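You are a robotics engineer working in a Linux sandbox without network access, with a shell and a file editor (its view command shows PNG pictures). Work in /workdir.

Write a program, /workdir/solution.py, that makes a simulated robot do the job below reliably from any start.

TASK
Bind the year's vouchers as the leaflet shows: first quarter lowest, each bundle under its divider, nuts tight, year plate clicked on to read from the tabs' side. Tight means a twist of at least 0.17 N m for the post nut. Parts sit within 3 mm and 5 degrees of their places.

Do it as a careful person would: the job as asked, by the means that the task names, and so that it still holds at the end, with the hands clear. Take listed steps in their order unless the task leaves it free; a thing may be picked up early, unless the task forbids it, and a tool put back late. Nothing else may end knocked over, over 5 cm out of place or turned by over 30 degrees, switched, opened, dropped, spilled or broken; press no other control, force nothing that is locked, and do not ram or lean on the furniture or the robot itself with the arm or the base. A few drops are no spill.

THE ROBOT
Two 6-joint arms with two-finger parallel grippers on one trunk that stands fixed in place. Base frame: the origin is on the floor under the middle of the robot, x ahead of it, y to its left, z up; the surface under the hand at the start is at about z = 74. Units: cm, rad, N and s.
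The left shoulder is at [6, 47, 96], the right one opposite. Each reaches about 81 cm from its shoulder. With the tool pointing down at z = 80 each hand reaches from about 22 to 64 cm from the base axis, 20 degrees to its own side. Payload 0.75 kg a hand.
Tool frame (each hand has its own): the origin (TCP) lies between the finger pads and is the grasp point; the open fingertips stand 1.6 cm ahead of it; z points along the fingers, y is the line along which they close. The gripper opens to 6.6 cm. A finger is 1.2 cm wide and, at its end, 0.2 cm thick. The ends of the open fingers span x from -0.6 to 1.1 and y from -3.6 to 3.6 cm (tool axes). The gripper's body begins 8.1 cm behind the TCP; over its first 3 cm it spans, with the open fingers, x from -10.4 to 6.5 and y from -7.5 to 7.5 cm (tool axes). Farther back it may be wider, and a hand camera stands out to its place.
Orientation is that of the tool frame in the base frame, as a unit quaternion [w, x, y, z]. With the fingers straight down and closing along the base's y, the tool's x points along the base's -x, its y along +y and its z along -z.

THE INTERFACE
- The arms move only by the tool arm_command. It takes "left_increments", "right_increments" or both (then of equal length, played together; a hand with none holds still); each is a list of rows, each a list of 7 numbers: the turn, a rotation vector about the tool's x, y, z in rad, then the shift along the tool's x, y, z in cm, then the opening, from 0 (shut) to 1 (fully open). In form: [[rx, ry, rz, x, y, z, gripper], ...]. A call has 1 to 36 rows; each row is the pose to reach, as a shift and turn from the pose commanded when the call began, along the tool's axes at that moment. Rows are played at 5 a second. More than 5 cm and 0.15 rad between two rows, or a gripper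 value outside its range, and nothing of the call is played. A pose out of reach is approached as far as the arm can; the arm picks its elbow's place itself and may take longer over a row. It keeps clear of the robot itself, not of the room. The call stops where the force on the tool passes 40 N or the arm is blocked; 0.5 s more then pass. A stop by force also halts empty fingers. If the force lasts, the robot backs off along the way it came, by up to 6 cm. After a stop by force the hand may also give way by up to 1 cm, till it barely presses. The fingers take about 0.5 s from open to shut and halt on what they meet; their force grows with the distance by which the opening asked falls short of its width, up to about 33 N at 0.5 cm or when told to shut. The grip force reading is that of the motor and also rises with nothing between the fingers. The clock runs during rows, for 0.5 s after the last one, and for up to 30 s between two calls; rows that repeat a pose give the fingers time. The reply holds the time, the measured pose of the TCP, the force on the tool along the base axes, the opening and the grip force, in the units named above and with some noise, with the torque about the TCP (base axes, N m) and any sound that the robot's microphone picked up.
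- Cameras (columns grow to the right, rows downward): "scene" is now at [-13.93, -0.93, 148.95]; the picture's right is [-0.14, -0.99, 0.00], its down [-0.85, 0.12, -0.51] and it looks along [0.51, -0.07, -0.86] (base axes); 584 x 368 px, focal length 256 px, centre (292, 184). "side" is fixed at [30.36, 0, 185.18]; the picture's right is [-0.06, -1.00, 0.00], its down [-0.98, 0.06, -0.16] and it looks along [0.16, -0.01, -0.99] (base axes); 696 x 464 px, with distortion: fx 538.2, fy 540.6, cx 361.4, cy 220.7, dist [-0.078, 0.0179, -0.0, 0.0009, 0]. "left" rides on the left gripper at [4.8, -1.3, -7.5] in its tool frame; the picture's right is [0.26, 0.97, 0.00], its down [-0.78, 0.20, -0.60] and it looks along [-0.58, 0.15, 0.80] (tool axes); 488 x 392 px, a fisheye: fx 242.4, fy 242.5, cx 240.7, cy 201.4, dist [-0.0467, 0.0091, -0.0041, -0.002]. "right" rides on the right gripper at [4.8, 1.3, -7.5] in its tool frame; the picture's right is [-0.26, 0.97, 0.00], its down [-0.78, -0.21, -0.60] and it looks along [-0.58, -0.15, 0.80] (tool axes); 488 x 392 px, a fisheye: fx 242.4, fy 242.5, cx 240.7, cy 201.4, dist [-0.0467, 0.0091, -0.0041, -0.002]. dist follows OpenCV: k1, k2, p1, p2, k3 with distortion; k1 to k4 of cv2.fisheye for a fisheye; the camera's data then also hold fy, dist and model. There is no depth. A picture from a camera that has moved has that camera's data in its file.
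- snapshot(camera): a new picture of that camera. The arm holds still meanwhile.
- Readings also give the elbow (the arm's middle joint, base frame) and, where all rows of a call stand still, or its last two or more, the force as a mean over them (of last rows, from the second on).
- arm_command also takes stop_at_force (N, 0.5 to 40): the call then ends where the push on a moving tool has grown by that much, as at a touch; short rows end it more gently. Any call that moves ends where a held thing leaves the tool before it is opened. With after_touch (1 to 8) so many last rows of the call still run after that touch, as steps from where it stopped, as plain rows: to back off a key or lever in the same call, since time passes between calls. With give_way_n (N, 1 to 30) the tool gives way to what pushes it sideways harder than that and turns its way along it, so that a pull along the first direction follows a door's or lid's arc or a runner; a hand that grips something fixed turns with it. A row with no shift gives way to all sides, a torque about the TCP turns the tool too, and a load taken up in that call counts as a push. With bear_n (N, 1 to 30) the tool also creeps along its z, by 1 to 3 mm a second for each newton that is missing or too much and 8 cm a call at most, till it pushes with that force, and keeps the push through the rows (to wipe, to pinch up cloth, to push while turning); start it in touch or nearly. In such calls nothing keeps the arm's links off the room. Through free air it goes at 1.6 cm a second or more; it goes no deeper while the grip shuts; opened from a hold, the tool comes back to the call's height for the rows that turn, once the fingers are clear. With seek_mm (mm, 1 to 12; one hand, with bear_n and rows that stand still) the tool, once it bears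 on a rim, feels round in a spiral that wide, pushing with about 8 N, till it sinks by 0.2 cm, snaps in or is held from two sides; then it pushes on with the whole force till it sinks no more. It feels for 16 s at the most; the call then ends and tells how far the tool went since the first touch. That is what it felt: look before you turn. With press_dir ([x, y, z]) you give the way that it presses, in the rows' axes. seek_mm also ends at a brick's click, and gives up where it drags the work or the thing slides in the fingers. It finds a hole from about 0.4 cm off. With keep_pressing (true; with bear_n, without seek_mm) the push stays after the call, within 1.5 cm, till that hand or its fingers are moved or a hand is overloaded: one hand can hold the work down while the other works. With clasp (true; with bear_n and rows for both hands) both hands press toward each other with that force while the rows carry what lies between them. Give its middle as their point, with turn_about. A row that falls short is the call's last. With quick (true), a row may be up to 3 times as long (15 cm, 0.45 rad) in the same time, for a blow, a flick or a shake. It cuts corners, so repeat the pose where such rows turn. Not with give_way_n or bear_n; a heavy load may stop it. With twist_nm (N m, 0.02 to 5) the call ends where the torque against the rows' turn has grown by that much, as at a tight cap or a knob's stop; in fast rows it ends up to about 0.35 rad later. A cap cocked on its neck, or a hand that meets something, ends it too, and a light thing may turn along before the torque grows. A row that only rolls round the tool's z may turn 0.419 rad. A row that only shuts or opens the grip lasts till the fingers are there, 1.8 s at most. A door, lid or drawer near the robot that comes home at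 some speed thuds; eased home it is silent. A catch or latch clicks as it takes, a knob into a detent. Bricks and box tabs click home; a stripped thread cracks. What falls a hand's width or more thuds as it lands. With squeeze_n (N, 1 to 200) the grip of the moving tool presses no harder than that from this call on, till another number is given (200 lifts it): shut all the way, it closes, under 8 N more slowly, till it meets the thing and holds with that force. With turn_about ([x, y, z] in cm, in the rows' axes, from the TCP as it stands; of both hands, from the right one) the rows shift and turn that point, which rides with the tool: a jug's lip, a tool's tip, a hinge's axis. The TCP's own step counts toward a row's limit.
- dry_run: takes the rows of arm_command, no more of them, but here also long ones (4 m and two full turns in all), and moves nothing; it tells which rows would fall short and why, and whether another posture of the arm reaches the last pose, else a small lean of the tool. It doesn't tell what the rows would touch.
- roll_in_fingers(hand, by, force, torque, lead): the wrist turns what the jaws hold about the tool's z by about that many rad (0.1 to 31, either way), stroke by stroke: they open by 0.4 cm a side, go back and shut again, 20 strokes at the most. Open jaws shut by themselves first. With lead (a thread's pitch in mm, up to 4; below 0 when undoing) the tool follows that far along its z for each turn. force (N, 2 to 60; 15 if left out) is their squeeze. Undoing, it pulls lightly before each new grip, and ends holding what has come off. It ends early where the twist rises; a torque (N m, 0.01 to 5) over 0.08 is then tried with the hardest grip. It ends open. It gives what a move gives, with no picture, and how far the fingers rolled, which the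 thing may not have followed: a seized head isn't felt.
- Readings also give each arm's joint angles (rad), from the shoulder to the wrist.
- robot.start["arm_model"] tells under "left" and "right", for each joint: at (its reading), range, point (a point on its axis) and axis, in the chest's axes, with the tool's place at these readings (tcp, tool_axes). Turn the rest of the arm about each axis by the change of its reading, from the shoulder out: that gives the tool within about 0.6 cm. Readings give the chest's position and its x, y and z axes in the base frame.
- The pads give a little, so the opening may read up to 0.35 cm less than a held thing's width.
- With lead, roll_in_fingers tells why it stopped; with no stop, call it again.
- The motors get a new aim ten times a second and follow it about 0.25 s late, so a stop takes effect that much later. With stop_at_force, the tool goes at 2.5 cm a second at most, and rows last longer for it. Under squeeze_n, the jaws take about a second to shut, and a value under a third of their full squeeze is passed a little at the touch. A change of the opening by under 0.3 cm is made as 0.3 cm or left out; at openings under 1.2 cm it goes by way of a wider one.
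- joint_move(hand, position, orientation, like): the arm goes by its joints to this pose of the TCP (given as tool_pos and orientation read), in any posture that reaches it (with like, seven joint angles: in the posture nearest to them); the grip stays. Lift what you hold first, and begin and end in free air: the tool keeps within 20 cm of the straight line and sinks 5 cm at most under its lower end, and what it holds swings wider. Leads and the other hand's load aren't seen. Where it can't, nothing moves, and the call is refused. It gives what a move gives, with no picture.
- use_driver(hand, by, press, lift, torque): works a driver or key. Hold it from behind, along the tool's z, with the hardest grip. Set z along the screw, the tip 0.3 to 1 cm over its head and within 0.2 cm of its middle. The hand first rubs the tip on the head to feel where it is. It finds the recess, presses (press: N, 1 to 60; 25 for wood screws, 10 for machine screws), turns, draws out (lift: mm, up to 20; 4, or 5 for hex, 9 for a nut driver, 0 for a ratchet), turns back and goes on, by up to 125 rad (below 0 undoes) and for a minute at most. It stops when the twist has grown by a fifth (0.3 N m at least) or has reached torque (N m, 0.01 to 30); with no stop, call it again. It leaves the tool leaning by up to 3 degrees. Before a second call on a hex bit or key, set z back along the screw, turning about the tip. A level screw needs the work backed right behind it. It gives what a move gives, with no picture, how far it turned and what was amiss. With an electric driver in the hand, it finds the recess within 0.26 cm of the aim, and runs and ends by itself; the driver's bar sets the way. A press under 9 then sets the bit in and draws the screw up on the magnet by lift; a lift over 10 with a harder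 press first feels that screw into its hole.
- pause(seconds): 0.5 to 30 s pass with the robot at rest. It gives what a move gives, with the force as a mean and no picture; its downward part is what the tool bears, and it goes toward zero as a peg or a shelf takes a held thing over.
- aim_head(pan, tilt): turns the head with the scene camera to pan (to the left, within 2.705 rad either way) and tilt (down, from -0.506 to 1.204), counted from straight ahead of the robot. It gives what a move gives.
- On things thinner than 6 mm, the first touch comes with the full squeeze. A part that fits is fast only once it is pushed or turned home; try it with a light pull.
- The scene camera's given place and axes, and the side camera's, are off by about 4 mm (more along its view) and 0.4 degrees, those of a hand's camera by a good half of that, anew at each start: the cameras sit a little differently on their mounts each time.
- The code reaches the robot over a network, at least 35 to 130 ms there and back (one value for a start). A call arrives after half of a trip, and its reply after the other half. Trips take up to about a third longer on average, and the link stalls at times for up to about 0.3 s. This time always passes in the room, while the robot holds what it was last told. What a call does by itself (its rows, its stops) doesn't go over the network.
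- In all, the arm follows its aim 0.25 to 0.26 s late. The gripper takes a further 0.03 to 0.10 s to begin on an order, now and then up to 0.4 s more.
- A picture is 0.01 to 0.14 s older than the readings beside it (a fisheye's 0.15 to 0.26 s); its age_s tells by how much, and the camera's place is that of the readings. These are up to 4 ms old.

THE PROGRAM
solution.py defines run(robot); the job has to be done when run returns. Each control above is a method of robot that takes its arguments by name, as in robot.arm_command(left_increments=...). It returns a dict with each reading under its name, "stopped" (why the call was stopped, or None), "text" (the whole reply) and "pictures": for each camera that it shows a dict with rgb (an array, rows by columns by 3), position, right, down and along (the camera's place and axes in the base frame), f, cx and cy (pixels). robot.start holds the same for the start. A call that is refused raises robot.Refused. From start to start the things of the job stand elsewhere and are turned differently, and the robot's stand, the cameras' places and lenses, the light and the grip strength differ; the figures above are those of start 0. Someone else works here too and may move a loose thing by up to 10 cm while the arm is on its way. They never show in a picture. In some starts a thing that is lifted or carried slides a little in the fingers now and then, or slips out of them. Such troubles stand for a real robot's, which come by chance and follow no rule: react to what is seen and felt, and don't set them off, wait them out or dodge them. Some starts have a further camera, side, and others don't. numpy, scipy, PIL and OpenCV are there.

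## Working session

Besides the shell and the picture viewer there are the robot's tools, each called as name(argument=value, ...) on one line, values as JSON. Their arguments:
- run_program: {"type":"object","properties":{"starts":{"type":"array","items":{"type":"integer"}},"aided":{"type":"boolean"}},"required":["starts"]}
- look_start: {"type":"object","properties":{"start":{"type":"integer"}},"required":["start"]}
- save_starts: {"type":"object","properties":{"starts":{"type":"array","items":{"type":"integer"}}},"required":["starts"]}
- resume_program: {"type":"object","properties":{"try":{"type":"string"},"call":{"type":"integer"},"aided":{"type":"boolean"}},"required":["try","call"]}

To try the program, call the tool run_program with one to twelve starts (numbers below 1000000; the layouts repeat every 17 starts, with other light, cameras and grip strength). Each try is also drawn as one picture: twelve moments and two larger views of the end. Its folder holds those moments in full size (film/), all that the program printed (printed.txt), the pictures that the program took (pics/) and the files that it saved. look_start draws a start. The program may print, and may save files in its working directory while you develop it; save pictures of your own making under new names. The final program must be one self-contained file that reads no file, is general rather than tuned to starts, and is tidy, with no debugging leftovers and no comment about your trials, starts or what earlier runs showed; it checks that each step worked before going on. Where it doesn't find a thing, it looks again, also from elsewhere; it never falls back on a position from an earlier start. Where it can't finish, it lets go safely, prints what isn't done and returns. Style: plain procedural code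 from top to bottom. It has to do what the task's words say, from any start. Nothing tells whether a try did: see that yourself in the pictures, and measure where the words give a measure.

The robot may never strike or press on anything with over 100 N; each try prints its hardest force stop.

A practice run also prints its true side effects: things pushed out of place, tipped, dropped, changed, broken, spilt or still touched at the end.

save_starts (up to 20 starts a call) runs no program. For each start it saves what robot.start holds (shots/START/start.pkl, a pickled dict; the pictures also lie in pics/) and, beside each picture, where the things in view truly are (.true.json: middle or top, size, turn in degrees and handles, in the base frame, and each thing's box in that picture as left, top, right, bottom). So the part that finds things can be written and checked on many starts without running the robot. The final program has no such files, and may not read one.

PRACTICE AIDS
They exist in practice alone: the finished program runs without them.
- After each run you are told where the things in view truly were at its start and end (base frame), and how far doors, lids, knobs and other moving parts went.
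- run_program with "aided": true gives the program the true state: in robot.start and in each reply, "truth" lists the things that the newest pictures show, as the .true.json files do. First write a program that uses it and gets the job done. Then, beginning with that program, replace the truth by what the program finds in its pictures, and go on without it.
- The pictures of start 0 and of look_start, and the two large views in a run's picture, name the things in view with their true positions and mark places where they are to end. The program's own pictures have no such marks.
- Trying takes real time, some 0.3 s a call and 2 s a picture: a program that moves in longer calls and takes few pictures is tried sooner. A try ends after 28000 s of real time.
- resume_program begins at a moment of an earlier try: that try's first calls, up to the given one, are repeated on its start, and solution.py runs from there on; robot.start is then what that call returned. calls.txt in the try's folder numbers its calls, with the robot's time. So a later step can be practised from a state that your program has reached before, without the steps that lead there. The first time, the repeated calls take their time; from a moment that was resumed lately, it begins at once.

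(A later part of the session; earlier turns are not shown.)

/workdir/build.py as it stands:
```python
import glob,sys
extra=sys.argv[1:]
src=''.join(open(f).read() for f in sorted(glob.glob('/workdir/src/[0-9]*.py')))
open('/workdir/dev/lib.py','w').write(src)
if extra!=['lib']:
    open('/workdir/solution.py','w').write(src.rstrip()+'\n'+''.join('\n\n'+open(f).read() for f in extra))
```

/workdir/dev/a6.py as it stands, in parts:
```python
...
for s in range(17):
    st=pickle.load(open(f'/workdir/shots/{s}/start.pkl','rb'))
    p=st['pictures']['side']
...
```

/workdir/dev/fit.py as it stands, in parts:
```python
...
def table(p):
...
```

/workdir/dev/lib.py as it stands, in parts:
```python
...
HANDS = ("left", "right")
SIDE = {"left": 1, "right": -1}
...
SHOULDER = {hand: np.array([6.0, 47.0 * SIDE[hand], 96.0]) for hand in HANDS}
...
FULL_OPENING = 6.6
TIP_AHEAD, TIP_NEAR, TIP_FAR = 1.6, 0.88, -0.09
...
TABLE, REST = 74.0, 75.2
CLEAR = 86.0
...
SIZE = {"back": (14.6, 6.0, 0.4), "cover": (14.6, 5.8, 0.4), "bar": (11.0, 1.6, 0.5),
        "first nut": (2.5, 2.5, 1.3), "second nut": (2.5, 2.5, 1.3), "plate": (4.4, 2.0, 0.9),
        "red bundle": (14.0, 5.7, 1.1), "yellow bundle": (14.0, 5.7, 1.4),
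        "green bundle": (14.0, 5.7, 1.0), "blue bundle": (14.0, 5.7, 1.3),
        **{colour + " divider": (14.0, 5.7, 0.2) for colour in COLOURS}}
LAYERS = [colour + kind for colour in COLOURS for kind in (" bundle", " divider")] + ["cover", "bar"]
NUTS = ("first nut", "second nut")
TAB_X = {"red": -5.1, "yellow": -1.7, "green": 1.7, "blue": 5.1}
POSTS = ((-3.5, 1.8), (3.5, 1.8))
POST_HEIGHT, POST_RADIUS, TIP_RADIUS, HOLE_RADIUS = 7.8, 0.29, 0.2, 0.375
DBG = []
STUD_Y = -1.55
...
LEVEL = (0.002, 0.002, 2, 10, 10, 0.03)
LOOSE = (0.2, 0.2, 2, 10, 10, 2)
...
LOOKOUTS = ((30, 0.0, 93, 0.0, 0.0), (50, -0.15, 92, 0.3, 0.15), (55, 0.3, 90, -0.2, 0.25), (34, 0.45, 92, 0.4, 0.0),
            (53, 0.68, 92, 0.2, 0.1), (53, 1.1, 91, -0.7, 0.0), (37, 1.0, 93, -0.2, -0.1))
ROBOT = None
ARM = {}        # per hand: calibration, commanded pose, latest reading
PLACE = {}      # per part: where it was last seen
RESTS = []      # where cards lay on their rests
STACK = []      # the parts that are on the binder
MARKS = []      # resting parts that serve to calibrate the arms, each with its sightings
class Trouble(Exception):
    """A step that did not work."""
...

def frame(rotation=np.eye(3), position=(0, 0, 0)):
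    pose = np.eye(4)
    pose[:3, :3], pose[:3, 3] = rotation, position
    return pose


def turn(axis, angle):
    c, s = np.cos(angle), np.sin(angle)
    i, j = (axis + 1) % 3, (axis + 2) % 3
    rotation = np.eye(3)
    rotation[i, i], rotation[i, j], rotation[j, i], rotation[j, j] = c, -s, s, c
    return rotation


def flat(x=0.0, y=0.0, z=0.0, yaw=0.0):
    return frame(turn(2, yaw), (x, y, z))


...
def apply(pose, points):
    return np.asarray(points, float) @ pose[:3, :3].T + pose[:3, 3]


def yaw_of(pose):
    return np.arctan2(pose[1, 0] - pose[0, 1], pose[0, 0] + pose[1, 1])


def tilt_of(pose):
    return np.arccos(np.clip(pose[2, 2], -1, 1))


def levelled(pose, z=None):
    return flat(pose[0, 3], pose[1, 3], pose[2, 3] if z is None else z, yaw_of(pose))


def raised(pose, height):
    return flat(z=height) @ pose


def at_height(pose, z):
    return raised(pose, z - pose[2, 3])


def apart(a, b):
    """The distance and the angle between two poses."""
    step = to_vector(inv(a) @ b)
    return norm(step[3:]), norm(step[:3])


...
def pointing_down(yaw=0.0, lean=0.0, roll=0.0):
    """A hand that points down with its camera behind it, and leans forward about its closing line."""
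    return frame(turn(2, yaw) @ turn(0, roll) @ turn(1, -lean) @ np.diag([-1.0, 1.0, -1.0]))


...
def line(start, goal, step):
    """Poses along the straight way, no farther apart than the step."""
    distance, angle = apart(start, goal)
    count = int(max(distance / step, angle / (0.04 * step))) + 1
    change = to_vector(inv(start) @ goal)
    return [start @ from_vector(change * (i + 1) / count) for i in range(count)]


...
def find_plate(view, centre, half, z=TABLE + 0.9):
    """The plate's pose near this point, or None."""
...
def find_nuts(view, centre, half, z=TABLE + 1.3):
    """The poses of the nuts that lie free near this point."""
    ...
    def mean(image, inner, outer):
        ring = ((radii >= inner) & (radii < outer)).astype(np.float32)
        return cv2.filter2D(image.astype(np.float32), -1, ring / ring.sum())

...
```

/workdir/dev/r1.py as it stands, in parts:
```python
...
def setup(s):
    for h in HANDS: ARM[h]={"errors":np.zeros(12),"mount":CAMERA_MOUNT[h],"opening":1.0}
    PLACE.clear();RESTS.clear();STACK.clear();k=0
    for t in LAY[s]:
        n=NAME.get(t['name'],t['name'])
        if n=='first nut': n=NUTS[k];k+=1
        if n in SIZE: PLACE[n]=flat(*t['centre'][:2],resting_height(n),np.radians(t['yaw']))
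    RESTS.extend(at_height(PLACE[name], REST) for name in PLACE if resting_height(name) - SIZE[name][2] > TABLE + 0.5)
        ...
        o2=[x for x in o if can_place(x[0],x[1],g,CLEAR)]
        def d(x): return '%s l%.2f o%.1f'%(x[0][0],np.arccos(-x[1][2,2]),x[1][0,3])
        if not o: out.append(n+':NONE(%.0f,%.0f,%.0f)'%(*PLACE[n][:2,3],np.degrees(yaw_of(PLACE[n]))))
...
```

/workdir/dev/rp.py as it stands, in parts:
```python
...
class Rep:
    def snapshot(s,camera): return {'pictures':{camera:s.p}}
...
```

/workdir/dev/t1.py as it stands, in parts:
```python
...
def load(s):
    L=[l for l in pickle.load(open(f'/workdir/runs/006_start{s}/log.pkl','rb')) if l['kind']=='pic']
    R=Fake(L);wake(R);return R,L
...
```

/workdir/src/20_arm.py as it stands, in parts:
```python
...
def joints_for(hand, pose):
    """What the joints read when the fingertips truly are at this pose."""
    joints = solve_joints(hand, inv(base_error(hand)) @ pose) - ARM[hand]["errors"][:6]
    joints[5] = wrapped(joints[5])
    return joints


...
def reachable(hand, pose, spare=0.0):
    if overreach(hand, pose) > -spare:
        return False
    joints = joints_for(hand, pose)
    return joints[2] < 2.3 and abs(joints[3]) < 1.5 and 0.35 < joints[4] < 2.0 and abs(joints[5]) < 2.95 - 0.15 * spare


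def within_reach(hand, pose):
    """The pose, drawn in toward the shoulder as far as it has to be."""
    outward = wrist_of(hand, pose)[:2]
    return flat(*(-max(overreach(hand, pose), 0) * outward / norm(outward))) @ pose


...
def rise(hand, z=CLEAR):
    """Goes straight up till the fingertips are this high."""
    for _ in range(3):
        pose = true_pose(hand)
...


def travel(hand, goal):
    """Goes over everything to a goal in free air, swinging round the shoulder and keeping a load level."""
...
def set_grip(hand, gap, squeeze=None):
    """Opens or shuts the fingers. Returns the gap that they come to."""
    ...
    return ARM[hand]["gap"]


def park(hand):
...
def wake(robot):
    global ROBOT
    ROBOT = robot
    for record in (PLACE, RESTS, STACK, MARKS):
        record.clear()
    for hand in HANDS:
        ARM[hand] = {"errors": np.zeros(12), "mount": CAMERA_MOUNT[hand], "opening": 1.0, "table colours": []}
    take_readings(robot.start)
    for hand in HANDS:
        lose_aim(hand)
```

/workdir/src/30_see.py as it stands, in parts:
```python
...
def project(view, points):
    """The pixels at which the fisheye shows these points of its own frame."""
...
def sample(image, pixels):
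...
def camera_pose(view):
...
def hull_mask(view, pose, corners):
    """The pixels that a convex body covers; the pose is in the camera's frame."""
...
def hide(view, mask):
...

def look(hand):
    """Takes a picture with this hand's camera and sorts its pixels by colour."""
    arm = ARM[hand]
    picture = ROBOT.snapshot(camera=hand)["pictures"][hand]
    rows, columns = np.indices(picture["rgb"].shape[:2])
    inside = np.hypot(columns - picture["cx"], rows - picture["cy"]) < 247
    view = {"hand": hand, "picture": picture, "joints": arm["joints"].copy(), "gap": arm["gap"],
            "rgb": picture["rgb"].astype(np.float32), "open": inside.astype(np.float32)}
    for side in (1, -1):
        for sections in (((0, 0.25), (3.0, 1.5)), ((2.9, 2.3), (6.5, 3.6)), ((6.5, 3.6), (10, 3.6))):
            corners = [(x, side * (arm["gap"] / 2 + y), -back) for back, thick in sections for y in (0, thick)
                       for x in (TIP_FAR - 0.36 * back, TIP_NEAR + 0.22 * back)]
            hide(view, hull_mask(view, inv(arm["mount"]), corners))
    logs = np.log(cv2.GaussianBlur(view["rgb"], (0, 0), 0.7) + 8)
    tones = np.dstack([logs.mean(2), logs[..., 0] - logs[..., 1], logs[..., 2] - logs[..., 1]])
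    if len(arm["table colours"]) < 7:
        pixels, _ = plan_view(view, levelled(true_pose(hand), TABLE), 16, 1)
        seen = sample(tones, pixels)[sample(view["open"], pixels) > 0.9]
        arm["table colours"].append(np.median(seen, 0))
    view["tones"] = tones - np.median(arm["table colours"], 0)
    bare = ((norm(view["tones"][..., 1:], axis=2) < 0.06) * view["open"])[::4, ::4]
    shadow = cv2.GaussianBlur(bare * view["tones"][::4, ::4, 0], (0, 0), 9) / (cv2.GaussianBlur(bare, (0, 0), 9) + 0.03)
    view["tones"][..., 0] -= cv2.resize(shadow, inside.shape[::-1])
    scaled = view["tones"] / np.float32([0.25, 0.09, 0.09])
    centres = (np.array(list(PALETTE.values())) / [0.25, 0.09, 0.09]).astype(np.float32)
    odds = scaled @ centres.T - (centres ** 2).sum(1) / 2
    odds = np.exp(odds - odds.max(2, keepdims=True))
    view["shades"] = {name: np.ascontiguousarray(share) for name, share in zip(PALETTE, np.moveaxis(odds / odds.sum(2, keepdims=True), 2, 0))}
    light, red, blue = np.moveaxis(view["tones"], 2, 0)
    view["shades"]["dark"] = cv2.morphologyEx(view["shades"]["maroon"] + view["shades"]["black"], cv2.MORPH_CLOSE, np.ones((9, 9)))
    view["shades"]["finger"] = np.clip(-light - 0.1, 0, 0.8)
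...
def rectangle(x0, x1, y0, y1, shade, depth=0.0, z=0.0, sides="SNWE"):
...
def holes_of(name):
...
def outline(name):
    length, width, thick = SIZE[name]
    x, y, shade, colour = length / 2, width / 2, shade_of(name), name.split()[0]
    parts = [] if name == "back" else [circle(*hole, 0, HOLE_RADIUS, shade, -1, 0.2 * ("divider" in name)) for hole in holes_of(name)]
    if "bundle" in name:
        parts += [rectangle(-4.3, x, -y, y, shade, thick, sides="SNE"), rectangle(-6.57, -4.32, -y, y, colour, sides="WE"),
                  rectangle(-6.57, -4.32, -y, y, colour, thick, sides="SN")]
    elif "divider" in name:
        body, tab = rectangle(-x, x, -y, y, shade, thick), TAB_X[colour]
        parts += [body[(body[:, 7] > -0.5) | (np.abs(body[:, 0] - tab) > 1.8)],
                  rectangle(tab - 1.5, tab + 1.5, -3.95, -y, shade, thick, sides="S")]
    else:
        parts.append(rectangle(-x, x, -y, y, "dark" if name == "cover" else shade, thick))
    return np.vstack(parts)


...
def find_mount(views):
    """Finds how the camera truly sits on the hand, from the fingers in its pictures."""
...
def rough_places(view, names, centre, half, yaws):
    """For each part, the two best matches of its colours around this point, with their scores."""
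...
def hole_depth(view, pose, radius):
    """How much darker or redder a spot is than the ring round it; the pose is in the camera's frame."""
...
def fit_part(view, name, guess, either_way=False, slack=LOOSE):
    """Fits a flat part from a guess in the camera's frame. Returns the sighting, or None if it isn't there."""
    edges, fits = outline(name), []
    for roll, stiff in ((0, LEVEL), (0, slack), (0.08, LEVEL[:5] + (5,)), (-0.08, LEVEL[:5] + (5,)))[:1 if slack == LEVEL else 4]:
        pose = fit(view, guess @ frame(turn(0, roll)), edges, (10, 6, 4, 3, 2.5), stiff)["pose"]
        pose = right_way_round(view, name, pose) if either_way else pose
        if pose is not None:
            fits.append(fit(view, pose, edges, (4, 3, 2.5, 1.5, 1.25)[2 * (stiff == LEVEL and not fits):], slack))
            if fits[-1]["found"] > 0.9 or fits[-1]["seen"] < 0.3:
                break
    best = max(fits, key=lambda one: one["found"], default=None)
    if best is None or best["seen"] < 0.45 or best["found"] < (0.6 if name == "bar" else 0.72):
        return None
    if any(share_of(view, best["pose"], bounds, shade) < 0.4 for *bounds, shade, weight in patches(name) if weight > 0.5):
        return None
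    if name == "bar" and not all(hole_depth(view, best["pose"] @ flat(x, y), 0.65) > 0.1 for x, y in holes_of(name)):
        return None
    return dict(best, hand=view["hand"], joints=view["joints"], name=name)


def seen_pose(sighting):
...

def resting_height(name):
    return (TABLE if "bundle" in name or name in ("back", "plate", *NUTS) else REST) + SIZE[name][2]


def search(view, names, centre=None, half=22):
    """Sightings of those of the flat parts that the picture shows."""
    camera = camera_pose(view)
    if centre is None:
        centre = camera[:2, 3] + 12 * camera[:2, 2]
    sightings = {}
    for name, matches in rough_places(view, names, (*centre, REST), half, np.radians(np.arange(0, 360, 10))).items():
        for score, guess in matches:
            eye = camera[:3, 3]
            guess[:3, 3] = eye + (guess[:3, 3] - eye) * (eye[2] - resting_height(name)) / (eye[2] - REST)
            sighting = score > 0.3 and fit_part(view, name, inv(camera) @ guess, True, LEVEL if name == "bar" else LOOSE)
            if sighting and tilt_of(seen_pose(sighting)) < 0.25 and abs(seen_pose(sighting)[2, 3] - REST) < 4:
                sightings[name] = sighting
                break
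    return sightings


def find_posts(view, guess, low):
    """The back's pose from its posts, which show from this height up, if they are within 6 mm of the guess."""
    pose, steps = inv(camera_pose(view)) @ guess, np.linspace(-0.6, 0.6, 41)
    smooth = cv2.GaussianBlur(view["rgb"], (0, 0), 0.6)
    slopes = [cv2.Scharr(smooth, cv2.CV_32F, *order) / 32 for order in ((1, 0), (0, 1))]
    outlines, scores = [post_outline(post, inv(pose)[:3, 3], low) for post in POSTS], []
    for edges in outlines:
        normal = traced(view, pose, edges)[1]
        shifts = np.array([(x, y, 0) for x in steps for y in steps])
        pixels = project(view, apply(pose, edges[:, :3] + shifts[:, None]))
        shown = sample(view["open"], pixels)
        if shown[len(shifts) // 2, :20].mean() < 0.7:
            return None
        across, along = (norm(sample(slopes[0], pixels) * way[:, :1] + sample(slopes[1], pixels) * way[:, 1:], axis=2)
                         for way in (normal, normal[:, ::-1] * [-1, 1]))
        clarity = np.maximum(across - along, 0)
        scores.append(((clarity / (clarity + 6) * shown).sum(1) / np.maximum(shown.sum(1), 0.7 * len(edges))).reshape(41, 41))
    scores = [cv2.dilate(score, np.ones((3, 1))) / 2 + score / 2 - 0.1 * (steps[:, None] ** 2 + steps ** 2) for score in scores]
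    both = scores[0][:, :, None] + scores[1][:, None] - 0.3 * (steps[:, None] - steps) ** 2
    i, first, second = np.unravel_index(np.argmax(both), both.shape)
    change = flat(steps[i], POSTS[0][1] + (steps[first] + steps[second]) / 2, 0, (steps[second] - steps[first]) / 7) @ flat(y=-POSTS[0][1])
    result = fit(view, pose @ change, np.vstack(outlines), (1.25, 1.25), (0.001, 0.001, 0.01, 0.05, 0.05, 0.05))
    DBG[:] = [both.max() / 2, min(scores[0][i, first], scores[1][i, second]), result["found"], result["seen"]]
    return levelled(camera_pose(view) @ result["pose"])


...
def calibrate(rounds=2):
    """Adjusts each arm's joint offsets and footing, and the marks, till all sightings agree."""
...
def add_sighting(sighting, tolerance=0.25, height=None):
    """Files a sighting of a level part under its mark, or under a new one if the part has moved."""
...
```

View /workdir/pics/a.png

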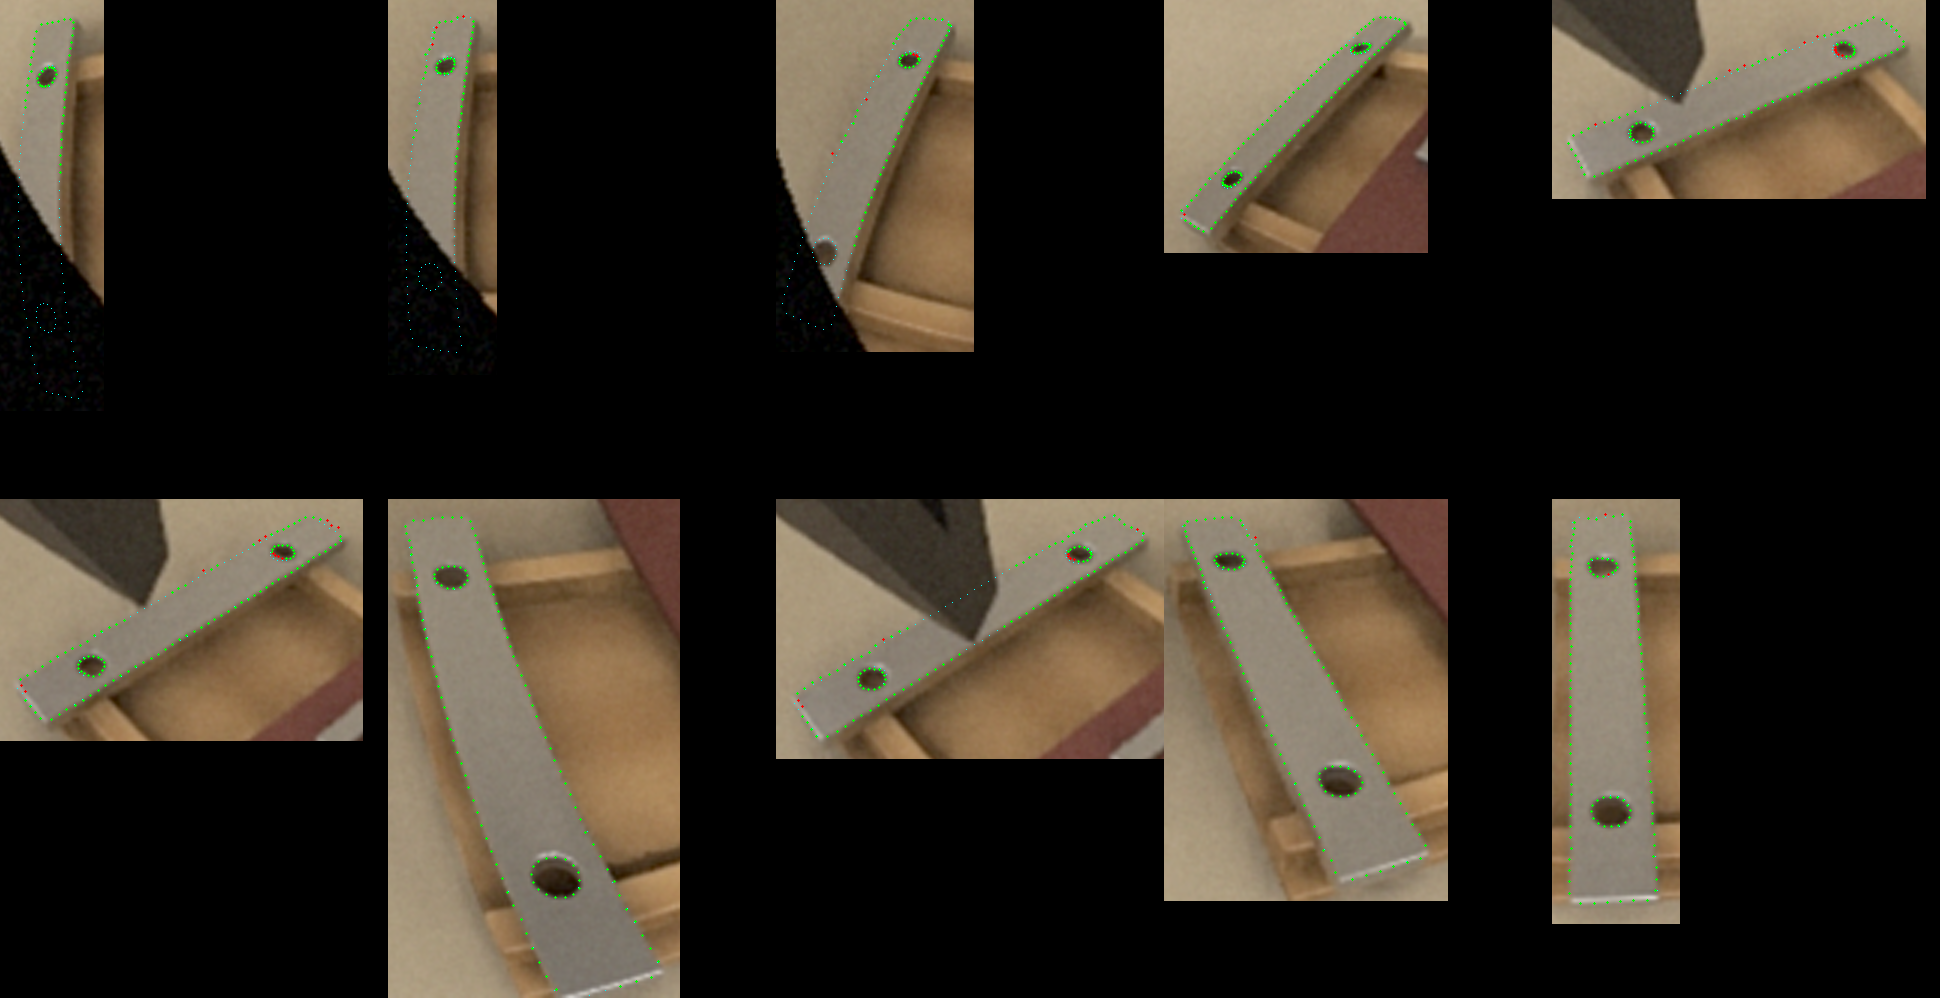

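```bash
cd /workdir; python3 - <<'E'
import re
p='src/30_see.py';s=open(p).read()
old=s[s.index('def look(hand):'):s.index('    logs = np.log(cv2.GaussianBlur')]
new='''def field_of_view(hand, picture):
    """What the hand's camera sees past its fingers just now."""
    arm = ARM[hand]
    rows, columns = np.indices(picture["rgb"].shape[:2])
    inside = np.hypot(columns - picture["cx"], rows - picture["cy"]) < 247
    view = {"hand": hand, "picture": picture, "joints": arm["joints"].copy(), "gap": arm["gap"],
            "rgb": picture["rgb"].astype(np.float32), "open": inside.astype(np.float32)}
    for side in (1, -1):
        for sections in (((0, 0.25), (3.0, 1.5)), ((2.9, 2.3), (6.5, 3.6)), ((6.5, 3.6), (10, 3.6))):
            corners = [(x, side * (arm["gap"] / 2 + y), -back) for back, thick in sections for y in (0, thick)
                       for x in (TIP_FAR - 0.36 * back, TIP_NEAR + 0.22 * back)]
            hide(view, hull_mask(view, inv(arm["mount"]), corners))
    return view


def look(hand):
    """Takes a picture with this hand's camera and sorts its pixels by colour."""
    arm = ARM[hand]
    view = field_of_view(hand, ROBOT.snapshot(camera=hand)["pictures"][hand])
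'''
s=s.replace(old,new).replace("cv2.resize(shadow, inside.shape[::-1])","cv2.resize(shadow, view[\"open\"].shape[::-1])")
s=s.replace('''parts.append(rectangle(-x, x, -y, y, "dark" if name == "cover" else shade, thick))''','''parts.append(rectangle(-x, x, -y, y, "dark" if name == "cover" else shade, thick * (name != "bar")))''')
s=s.replace('''best["found"] < (0.6 if name == "bar" else 0.72)''','''best["found"] < 0.72''')
s=s.replace('''    if name == "bar" and not all(hole_depth(view, best["pose"] @ flat(x, y), 0.65) > 0.1 for x, y in holes_of(name)):
        return None
''','')
old=s[s.index('def resting_height(name):'):s.index('def find_posts(')]
new='''def resting_height(name):
    """How high a part's top lies at the start."""
    return (TABLE if "bundle" in name or name in ("back", "plate", *NUTS) else REST) + SIZE[name][2]


def search(view, tops, centre, half):
    """Sightings of those flat parts that the picture shows; for each, the height of its top is given."""
    camera, plane, sightings = camera_pose(view), np.mean(list(tops.values())), {}
    for name, matches in rough_places(view, list(tops), (*centre, plane), half, np.radians(np.arange(0, 360, 10))).items():
        for score, guess in matches:
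            eye = camera[:3, 3]
            guess[:3, 3] = eye + (guess[:3, 3] - eye) * (eye[2] - tops[name]) / (eye[2] - plane)
            sighting = score > 0.3 and fit_part(view, name, inv(camera) @ guess, True, LEVEL if name == "bar" else LOOSE)
            if not sighting or tilt_of(seen_pose(sighting)) > 0.3 or abs(seen_pose(sighting)[2, 3] - plane) > 4:
                continue
            if name != "bar" or max(hole_depth(view, sighting["pose"] @ flat(x, y), 0.65) for x, y in holes_of(name)) > 0.3:
                sightings[name] = sighting
                break
    return sightings


'''
s=s.replace(old,new)
s=s.replace('''    DBG[:] = [both.max() / 2, min(scores[0][i, first], scores[1][i, second]), result["found"], result["seen"]]
    return levelled(camera_pose(view) @ result["pose"])''','''    DBG[:] = [both.max() / 2, min(scores[0][i, first], scores[1][i, second]), result["found"], result["seen"]]
    return levelled(camera_pose(view) @ result["pose"]) if min(scores[0][i, first], scores[1][i, second]) > 0.3 else None''')
open(p,'w').write(s)

p='src/20_arm.py';s=open(p).read()
s=s.replace('''"opening": 1.0, "table colours": []}''','''"opening": 1.0, "table colours": [],
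                     "lens": robot.start["pictures"][hand]}''')
open(p,'w').write(s)
E
cat > src/40_survey.py <<'E'

# ---------------------------------------------------------------- keeping track of the parts

def seat(name):
    """Where a part belongs, in the back's frame."""
    if name in NUTS:
        return flat(*POSTS[NUTS.index(name)], seat("bar")[2, 3] + SIZE[name][2])
    if name == "plate":
        return flat(0, STUD_Y, seat("cover")[2, 3] + SIZE[name][2])
    layers = LAYERS[:LAYERS.index(name) + 1] if name in LAYERS else []
    return flat(0, POSTS[0][1] * (name == "bar"), sum(SIZE[layer][2] for layer in layers))


def stack_height():
    return sum(SIZE[name][2] for name in STACK if name in LAYERS)


def corners_of(name, margin=0.0):
    length, width, thick = SIZE[name]
    low = -3.95 if "divider" in name else -width / 2
    return np.array([(x, y, z) for x in (-length / 2 - margin, length / 2 + margin) for y in (low - margin, width / 2 + margin)
                     for z in (0, -thick)])


def covers(name, point, margin):
    corners, local = corners_of(name, margin), apply(inv(PLACE[name]), point)
    return (corners.min(0)[:2] < local[:2]).all() and (local[:2] < corners.max(0)[:2]).all()


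def loose_nuts(view, centre, half):
    """The nuts that the picture shows, without the holes and letters of other parts."""
    others = [name for name in PLACE if name not in NUTS and name not in STACK]
    return [pose for pose in find_nuts(view, centre, half) if not any(covers(name, pose[:3, 3], 0.2) for name in others)]


def middle_of(view):
    camera = camera_pose(view)
    return camera[:2, 3] + 12 * camera[:2, 2]


def lookout(hand, radius, bearing, z, twist, lean):
    bearing, twist = -SIDE[hand] * bearing, -SIDE[hand] * twist
    place = SHOULDER[hand] + radius * turn(2, bearing)[:, 0]
    return flat(place[0], place[1], z) @ pointing_down(bearing + twist, lean)


def use(hand):
    """Gets the other hand out of the way."""
    park(HANDS[1 - HANDS.index(hand)])


def survey():
    """Looks over the table with each hand in turn, calibrates the arms and notes where the parts are."""
    nuts, tops = [], {name: resting_height(name) for name in ["back"] + LAYERS[:-1]}
    for hand in HANDS:
        views = []
        for spot in LOOKOUTS:
            use(hand)
            travel(hand, lookout(hand, *spot))
            views.append(look(hand))
        find_mount(views)
        for view in views:
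            for name, sighting in search(view, tops, middle_of(view), 22).items():
                add_sighting(sighting, 6, tops[name])
            calibrate(4)
        calibrate(6)
        for mark in sorted(MARKS, key=lambda mark: len(mark["sightings"])):
            PLACE[mark["name"]] = mark["pose"]
        for view in views:
            for name in {"bar", "plate"} - set(PLACE):
                if (pose := sight(view, name, middle_of(view), 20)) is not None:
                    PLACE[name] = pose
        nuts += [pose for view in views for pose in loose_nuts(view, middle_of(view), 18)]
    for name in NUTS:
        nuts = [pose for pose in nuts if not any(covers(other, pose[:3, 3], 0.5) for other in PLACE)]
        if nuts:
            PLACE[name] = max(nuts, key=lambda pose: sum(apart(pose, other)[0] < 1.5 for other in nuts))
    for name in set(tops) - set(PLACE):
        locate(name)
    RESTS.extend(at_height(PLACE[name], REST) for name in tops if PLACE[name][2, 3] - SIZE[name][2] > REST - 0.4)


def sight_flat(view, name, guess, centre, half):
    """A flat part's pose, at the guess or else around the centre. None if the picture doesn't show it."""
    camera, slack = camera_pose(view), LEVEL if name == "bar" else LOOSE
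    sighting = fit_part(view, name, inv(camera) @ guess, name != "bar", slack)
    for top in (guess[2, 3], TABLE + SIZE[name][2])[:1 + (name == "bar")]:
        sighting = sighting or search(view, {name: top}, centre, half).get(name)
    if sighting is None:
        return None
    pose = seen_pose(sighting)
    if tilt_of(pose) > 0.04:
        level = fit_part(view, name, inv(camera) @ levelled(pose), slack=LEVEL[:5] + (1,))
        return levelled(seen_pose(level)) if level and level["found"] > sighting["found"] - 0.08 else pose
    if name != "bar" and sighting["found"] > 0.85:
        add_sighting(sighting)
        calibrate()
    return levelled(seen_pose(sighting))


def sight(view, name, centre=None, half=14):
    """Where the picture shows a resting part, at its last place or around the centre. None if it doesn't."""
    last = PLACE[name] if name in PLACE else flat(*centre, resting_height(name))
    centre = last[:2, 3] if centre is None else centre
    if name == "plate":
        return find_plate(view, centre, half)
    if name in NUTS:
        twins = [PLACE[other] for other in NUTS if other != name and other in PLACE and other not in STACK]
        nuts = [pose for pose in loose_nuts(view, centre, half) if all(norm((pose - twin)[:2, 3]) > 1.5 for twin in twins)]
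        return min(nuts, key=lambda pose: apart(pose, last)[0], default=None)
    if name == "back" and STACK:
        top = [layer for layer in STACK if layer in LAYERS[:-1]][-1]
        pose = sight_flat(view, top, last @ seat(top), centre, half)
        return None if pose is None else levelled(pose @ inv(seat(top)), last[2, 3])
    return sight_flat(view, name, last, centre, half)


def overlook(hand, point, z):
    """A pose from which the hand's camera looks down on this point."""
    bearing = np.arctan2(*(point - SHOULDER[hand][:2])[::-1])
    return within_reach(hand, flat(*point, z, bearing) @ flat(x=-1.5) @ pointing_down())


def locate(name, hint=None):
    """Looks for a part: first where it was last, then over the whole table, nearest places first."""
    hint = (PLACE[name] if name in PLACE else PLACE.get(hint, flat(50)))[:2, 3]
    points = [np.array([x, y]) for x in (29, 46, 63) for y in range(-56, 57, 14)]
    for point in [hint] + sorted(points, key=lambda point: norm(point - hint)):
        hand = "left" if point[1] > 0 else "right"
        use(hand)
        rise(hand)
        set_grip(hand, FULL_OPENING)
        travel(hand, overlook(hand, point, 88))
        view = look(hand)
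        if (pose := sight(view, name, middle_of(view), 18)) is not None:
            PLACE[name] = pose
            return
    raise Trouble(f"the {name} is nowhere to be seen")
E
cat > src/50_plan.py <<'E'

# ---------------------------------------------------------------- planning

def hand_points(gap):
    """Points on the face of the gripper's body, on the camera and on the fingers."""
    points = [(x, y, -9.7) for x in np.linspace(-10.4, 6.5, 13) for y in np.linspace(-7.5, 7.5, 11)]
    points += [(x, y, -9.0) for x in (4, 5, 6) for y in np.linspace(-2.4, 2.4, 5)]
    for back in np.arange(0, 9.7, 0.6):
        thick = np.interp(back, (0, 2.9, 3.0, 6.5), (0.23, 1.4, 2.3, 3.6))
        points += [(x, side * (gap / 2 + y), -back) for side in (1, -1) for y in (0, thick / 2, thick)
                   for x in np.linspace(TIP_FAR - 0.36 * back, TIP_NEAR + 0.22 * back, 2 + int(back / 1.5))]
    return np.array(points)


def gap_to_box(points, pose, low, high):
    """How far the points stay from a box that reaches from its pose down to the table."""
    local = apply(inv(pose), points)
    return np.c_[low - local[:, :2], local[:, :2] - high, local[:, 2]].max(1).min()


def gap_to_posts(points, back):
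    return min(gap_to_box(points, back @ flat(*post, POST_HEIGHT), -0.7, 0.7) for post in POSTS)


def room(points, ignore):
    """How far the points stay from the leaflet, the robot's stand, the card rests, the binder and the parts."""
    x, y, z = points.T
    gaps = [np.maximum(72.0 + 0.2 * (z - TABLE) - x, np.abs(y) - 30).min(), np.maximum(x - 18.5, z - 79.5).min()]
    for name in set(PLACE) - set(ignore) - set(STACK):
        corners = corners_of(name)[:, :2]
        gaps.append(gap_to_box(points, PLACE[name], corners.min(0), corners.max(0)))
    if "rests" not in ignore:
        gaps += [gap_to_box(points, rest, -5, 5) for rest in RESTS]
    if "back" not in ignore:
        gaps += [gap_to_posts(points, PLACE["back"]), gap_to_box(points, PLACE["back"] @ flat(z=stack_height()), (-7.3, -4), (7.3, 3))]
    return min(gaps)


def footprint(name, margin):
    length, width, thick = SIZE[name]
    return np.array([(x, y, -thick) for x in np.linspace(-1, 1, int(length) + 4) * (length / 2 + margin * (0.6 if length > 5 else 1))
                     for y in np.linspace(-1, 1, int(width) + 4) * (width / 2 + margin)])


def free_room(name, pose, ignore=()):
    """How much room is left round a part, with space for the fingers, if it is put down there."""
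    return room(apply(raised(pose, -1), footprint(name, 2.2)), (name, *ignore))


def on_rest(name, pose):
    return pose[2, 3] - SIZE[name][2] > TABLE + 0.6


def grips(name, pose):
    """The ways to take a part: a cost, the hand's pose in the part's frame, and the width between the fingers."""
    length, width, thick = SIZE[name]
    depth = thick - 0.3 if "bundle" in name else {"back": 0.4, "cover": 0.6, "bar": 0.4, "plate": 0.6}.get(name, 0.55)
    depth = depth if on_rest(name, pose) else min(depth, thick + 0.05)
    offsets, yaws = (0,), (0, np.pi)
    if name in NUTS:
        depth, yaws = 0.9, np.arange(16) * np.pi / 8
    elif name == "plate":
        yaws = np.arange(4) * np.pi / 2
    elif "divider" in name:
        offsets = [x for x in (0, -1.1, 1.1, -2, 2, -5.9, 5.9) if abs(x - TAB_X[name.split()[0]]) > 2.7]
    else:
        offsets = (0, -1, 1, -2, 2) + (-3.5, 3.5) * ("bundle" in name) + (-5.9, 5.9) * (name == "cover")
    for lean in (0, 0.15, 0.3, 0.45, 0.6, 0.72):
        for yaw in yaws:
            across = abs(np.sin(yaw)) > 0.5 and name == "plate"
            for offset in offsets:
                middle = 0.0 if name in NUTS and lean == 0 else (TIP_NEAR + TIP_FAR) / 2
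                grip = flat(offset, 0, 0.48 * np.sin(lean) - depth, yaw) @ pointing_down(0, lean) @ flat(x=-middle)
                yield lean + 0.12 * abs(offset) + 0.2 * across, grip, length if across else width


def opening_for(width):
    return min(width + 1.8, FULL_OPENING)


def pickups(name, pose):
    """The grips with which a hand can take the part from this pose, the best first."""
    options, ignore = [], [name] + ["rests"] * int(on_rest(name, pose))
    for cost, grip, width in grips(name, pose):
        for hand in HANDS:
            if reachable(hand, pose @ grip, 0.4) and reachable(hand, raised(pose @ grip, 3.5), 0.4):
                points = apply(pose @ grip, hand_points(opening_for(width)))
                spare = min(room(points, ignore), gap_to_posts(points, pose) if name == "back" else 9)
                if spare > 0.05:
                    twist = abs(joints_for(hand, pose @ grip)[5])
                    options.append((cost + max(0.6 - spare, 0) + 0.02 * twist, hand, grip, width))
    return [option[1:] for option in sorted(options, key=lambda option: option[0])]


def can_place(hand, grip, goal):
    return reachable(hand, goal @ grip, 0.5) and reachable(hand, at_height(goal @ grip, CLEAR), 0.5)


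def mounting_pose(name, hand, grip):
    """Where the part goes on the binder, turned to suit this grip if it may be. None if the grip won't do."""
    lean = np.arccos(-grip[2, 2])
    if lean > (0.05 if name in NUTS else 0.35 if name == "plate" else 0.65) or abs(grip[0, 3]) > 3.0:
        return None
    yaws = np.arange(16) * np.pi / 8 if name in NUTS else (0, np.pi) if name == "bar" else (0,)
    goals = [PLACE["back"] @ seat(name) @ flat(yaw=yaw) for yaw in yaws]
    if name in LAYERS:
        goals = [goal for goal in goals if gap_to_posts(apply(goal @ grip, hand_points(FULL_OPENING)), PLACE["back"]) > 0.3]
    return min([goal for goal in goals if can_place(hand, grip, goal)],
               key=lambda goal: abs(joints_for(hand, goal @ grip)[5]), default=None)


def staging_place(name, hand, grip, suits):
    """A free place where this hand can put the part down so that a grip that suits can take it again."""
    thick, places = SIZE[name][2], []
    if resting_height(name) > REST + thick - 0.1:
        places += [(rest[0, 3] - 99, raised(rest, thick) @ flat(yaw=yaw), ["rests"]) for rest in RESTS for yaw in (0, np.pi)]
    if "divider" not in name:
        for x in range(26, 58, 3):
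            for y in range(-54, 55, 3):
                outward = np.array([x, y]) - SHOULDER[hand][:2]
                if 34 < norm(outward) < 58:
                    cost = norm(np.array([x, y]) - PLACE[name][:2, 3]) + 3 * max(norm(outward) - 54, 0)
                    yaw = np.arctan2(outward[1], outward[0]) - yaw_of(grip @ pointing_down())
                    places += [(cost + 5 * abs(twist), flat(x, y, TABLE + thick, yaw + twist), []) for twist in (0, -0.6, 0.6)]
    tried = 0
    for _, goal, ignore in sorted(places, key=lambda place: place[0]):
        if free_room(name, goal, ignore) > (-1.0 if ignore else 0.5) and can_place(hand, grip, goal):
            if room(apply(goal @ grip, hand_points(FULL_OPENING)), [name, *ignore]) > 0.3 and (tried := tried + 1) < 40:
                if any(suits(*option[:2]) for option in pickups(name, goal)):
                    return goal
    return None


def drags(name):
    """Ways to pull a part nearer with the fingertips on its top, the best first: hand, pressing pose and shift."""
    pose, options = PLACE[name], []
    for hand in HANDS:
        outward = pose[:2, 3] - SHOULDER[hand][:2]
        bearing = np.arctan2(outward[1], outward[0])
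        presses = [flat(*apply(pose, (x, 0, 0))) @ pointing_down(bearing, lean) @ flat(x=-TIP_NEAR)
                   for x in (0, -1, 1, -2.5, 2.5, -4.5, 4.5) if abs(x) < SIZE[name][0] / 2 - 1 for lean in (0.3, 0.45, 0.6, 0.75)]
        for press in presses:
            if reachable(hand, raised(press, 2), 0.3) and reachable(hand, press, 0.3) and room(apply(press, hand_points(0)), [name]) > 0.2:
                break
        else:
            continue
        for slant in (0, -0.4, 0.4, -0.8, 0.8):
            way, spare, enough = -turn(2, bearing + slant)[:, 0], 1.0, False
            for distance in np.arange(1.5, 16, 1.5):
                shift = flat(*(distance * way))
                spare = min(spare, room(apply(shift @ pose, footprint(name, 0)), [name]), room(apply(shift @ press, hand_points(0)), [name]))
                if spare < 0.2 or not reachable(hand, shift @ press):
                    break
                options.append((100 - distance * np.cos(slant), hand, press, shift))
                if enough:
                    options.append((distance + 2 * abs(slant) - 2 * spare, hand, press, shift))
                    break
                enough = bool(pickups(name, shift @ pose))
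    return [option[1:] for option in sorted(options, key=lambda option: option[0])]


def binder_places():
    """Places for the binder that both hands reach pointing down, the best first, each with what lies in the way."""
    places = []
    for x in np.arange(26.5, 37, 1.5):
        for y in np.arange(-9, 8, 1.5):
            for slant in (0, -0.25, 0.25):
                pose = flat(x, y, TABLE + 0.4, np.pi / 2 + slant)
                if all(reachable(hand, flat(x, y + 2 * shift, 87) @ pointing_down(), 0.5) for hand in HANDS for shift in (-1, 1)):
                    if free_room("back", pose, PLACE) >= 0.2:
                        blockers = [name for name in PLACE if name != "back" and free_room("back", pose, set(PLACE) - {name}) < 0.2]
                        cost = len(blockers) + 0.01 * np.hypot(x - 29, y + 1) + 0.3 * abs(slant) - 0.1 * min(free_room("back", pose, blockers), 2)
                        places.append((cost, pose, blockers))
    return [place[1:] for place in sorted(places, key=lambda place: place[0])]


def viewpoint(hand, name, hover, points, rank):
    """A pose near the hover from which the camera sees these points past the fingers and the held part.

    Each higher rank gives another one, well away from those before it.
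    """
    arm = ARM[hand]
    view = field_of_view(hand, arm["lens"])
    hide(view, hull_mask(view, inv(arm["mount"]) @ arm["held"], corners_of(name)))
    margin = cv2.distanceTransform(np.pad(view["open"][1:-1, 1:-1], 1).astype(np.uint8), cv2.DIST_L2, 3)
    shifts = np.array([(x, y, z) for x in np.arange(-14, 14.1) for y in np.arange(-14, 14.1) for z in (2, 3.5, 5, 7)])
    camera = hover @ arm["mount"]
    rays = points - camera[:3, 3] - shifts[:, None]
    spare = sample(margin, project(view, rays @ camera[:3, :3])).min(1)
    costs = norm(shifts, axis=1) + 6 * (norm(rays[..., :2], axis=2) / -rays[..., 2]).max(1) + 2 * np.maximum(18 - spare, 0)
    chosen = []
    for shift in shifts[np.argsort(costs)]:
        if all(norm(shift - other) > 4 for other in chosen) and reachable(hand, flat(*shift) @ hover, 0.8):
            chosen.append(shift)
            if len(chosen) > rank:
                break
    if not chosen:
        raise Trouble("the binder is out of reach")
    return flat(*chosen[-1]) @ hover
E
cat > dev/r2.py <<'E'
from r1 import *
for s in range(17):
    setup(s);t0=time.time()
    RESTS[:]=[r for r in RESTS if apart(levelled(r,0),levelled(PLACE['bar'],0))[0]>1]
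    pl=binder_places();goal=pl[0][0];out=[]
    def d(x): return '%s l%.2f o%.1f'%(x[0][0],np.arccos(-x[1][2,2]),x[1][0,3])
    for n in ['back']+LAYERS+list(NUTS)+['plate']:
        suits=(lambda h,g:can_place(h,g,goal)) if n=='back' else (lambda h,g:mounting_pose(n,h,g) is not None)
        for k in range(4):
            o=pickups(n,PLACE[n]);o2=[x for x in o if suits(*x[:2])]
            if o2:
                if np.arccos(-o2[0][1][2,2])>.46: out.append(n+':'+d(o2[0]))
                break
            st=next(((x,g) for x in o[:3] if (g:=staging_place(n,x[0],x[1],suits)) is not None),None)
            if st: out.append(n+':stage '+d(st[0])+'>%.0f,%.0f'%tuple(st[1][:2,3]));PLACE[n]=st[1];continue
            dr=drags(n)
            if not dr: out.append(n+':STUCK');break
            out.append(n+':drag %s %.1f'%(dr[0][0][0],norm(dr[0][2][:2,3])));PLACE[n]=dr[0][2]@PLACE[n]
        else: out.append(n+':LOOP')
        if n=='back': PLACE[n]=goal
        else: STACK.append(n)
    print(s,goal[:2,3],round(yaw_of(goal),2),pl[0][1],'%.0fs|'%(time.time()-t0),' | '.join(out).replace(' bundle','B').replace(' divider','D'))
E
python3 build.py lib; cd dev; python3 r2.py
```

```text
0 [26.5  4.5] 1.82 [] 4s| yellowB:drag r 3.0 | yellowB:stage r l0.72 o-0.3>47,-12 | yellowD:stage l l0.60 o0.8>43,16
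1 [28.   4.5] 1.57 [] 3s| greenB:STUCK | plate:stage l l0.45 o-0.4>53,18
2 [28.  -1.5] 1.57 [] 3s| greenB:r l0.60 o-0.7 | blueB:l l0.60 o0.7 | first nut:stage r l0.60 o-0.3>56,-27
3 [29.5 -1.5] 1.57 [] 3s| yellowD:stage l l0.60 o5.6>46,15 | first nut:stage r l0.15 o0.4>53,-21 | second nut:stage r l0.60 o0.2>53,-21 | plate:stage r l0.45 o-0.4>56,-24
4 [26.5 -1.5] 1.57 [] 2s| greenB:STUCK | first nut:stage l l0.72 o0.2>47,12 | second nut:stage r l0.45 o0.4>56,-30
5 [29.5 -1.5] 1.57 [] 4s| blueB:drag r 9.0 | first nut:stage r l0.15 o0.3>53,-21 | second nut:stage r l0.60 o-0.0>56,-27 | plate:STUCK
6 [28.  3.] 1.57 [] 3s| greenB:l l0.60 o1.7 | first nut:stage r l0.45 o0.1>44,-9 | plate:STUCK
7 [35.5  0. ] 1.82 [] 3s| plate:stage r l0.60 o0.3>50,-15
8 [26.5 -1.5] 1.57 [] 5s| yellowB:drag l 3.0 | yellowB:drag l 3.0 | yellowB:drag l 3.0
9 [28.  -1.5] 1.57 [] 3s| yellowD:stage l l0.60 o5.6>46,14 | first nut:stage r l0.72 o-0.3>56,-39
10 [29.5  1.5] 1.57 [] 3s| greenB:stage r l0.60 o-0.3>56,-27 | blueB:drag l 6.0
11 [29.5 -1.5] 1.57 [] 4s| greenB:drag r 3.0 | greenB:stage r l0.60 o-0.3>44,-6 | first nut:stage r l0.15 o-0.0>56,-39
12 [26.5  4.5] 1.57 [] 3s| greenB:drag l 1.5 | greenB:drag l 9.0 | greenB:stage r l0.72 o1.7>41,-3 | first nut:stage r l0.45 o0.3>56,-33 | plate:stage r l0.60 o-0.3>53,-21
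13 [28.  -1.5] 1.57 [] 3s| yellowB:drag r 9.0 | yellowB:drag r 3.0 | bar:l l0.60 o-0.3 | plate:drag r 3.0 | plate:stage r l0.45 o0.4>56,-54
14 [29.5 -1.5] 1.57 [] 3s| yellowB:stage r l0.60 o0.7>50,-18 | greenB:stage r l0.72 o-3.2>47,-12
15 [26.5  4.5] 1.57 [] 3s| yellowB:stage r l0.72 o-3.2>56,-27 | greenB:STUCK | plate:stage r l0.60 o-0.0>56,-30
16 [26.5 -1.5] 1.57 [] 3s| greenB:drag r 7.5 | blueB:stage r l0.72 o0.7>47,-12
```

```bash
cd /workdir/dev; cat > lf.py <<'E'
from layouts import *
ims=[]
for s in range(17):
    st=pickle.load(open(f'/workdir/shots/{s}/start.pkl','rb'));p=st['pictures']['scene']
    x,y=np.meshgrid(np.arange(105,55,-.25),np.arange(70,-70,-.25),indexing='ij')
    d=np.stack([x,y,0*x+74],-1)-p['position'];z=d@p['along']
    u=(d@p['right'])/z*p['f']+p['cx'];v=(d@p['down'])/z*p['f']+p['cy']
    im=cv2.remap(p['rgb'],u.astype('f4'),v.astype('f4'),cv2.INTER_CUBIC)
    for X in (70,80,90): cv2.line(im,(0,int((105-X)*4)),(560,int((105-X)*4)),(0,0,255),1)
    for Y in (-30,0,30): cv2.line(im,(int((70-Y)*4),0),(int((70-Y)*4),200),(0,0,255),1)
    cv2.putText(im,str(s),(5,20),0,.7,(255,0,0),2);ims.append(im)
print(p.keys(),p['rgb'].shape)
sv('a',ims,3)
E
python3 lf.py
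```

```text
dict_keys(['position', 'right', 'down', 'along', 'f', 'cx', 'cy', 'age_s', 'rgb']) (368, 584, 3)
```

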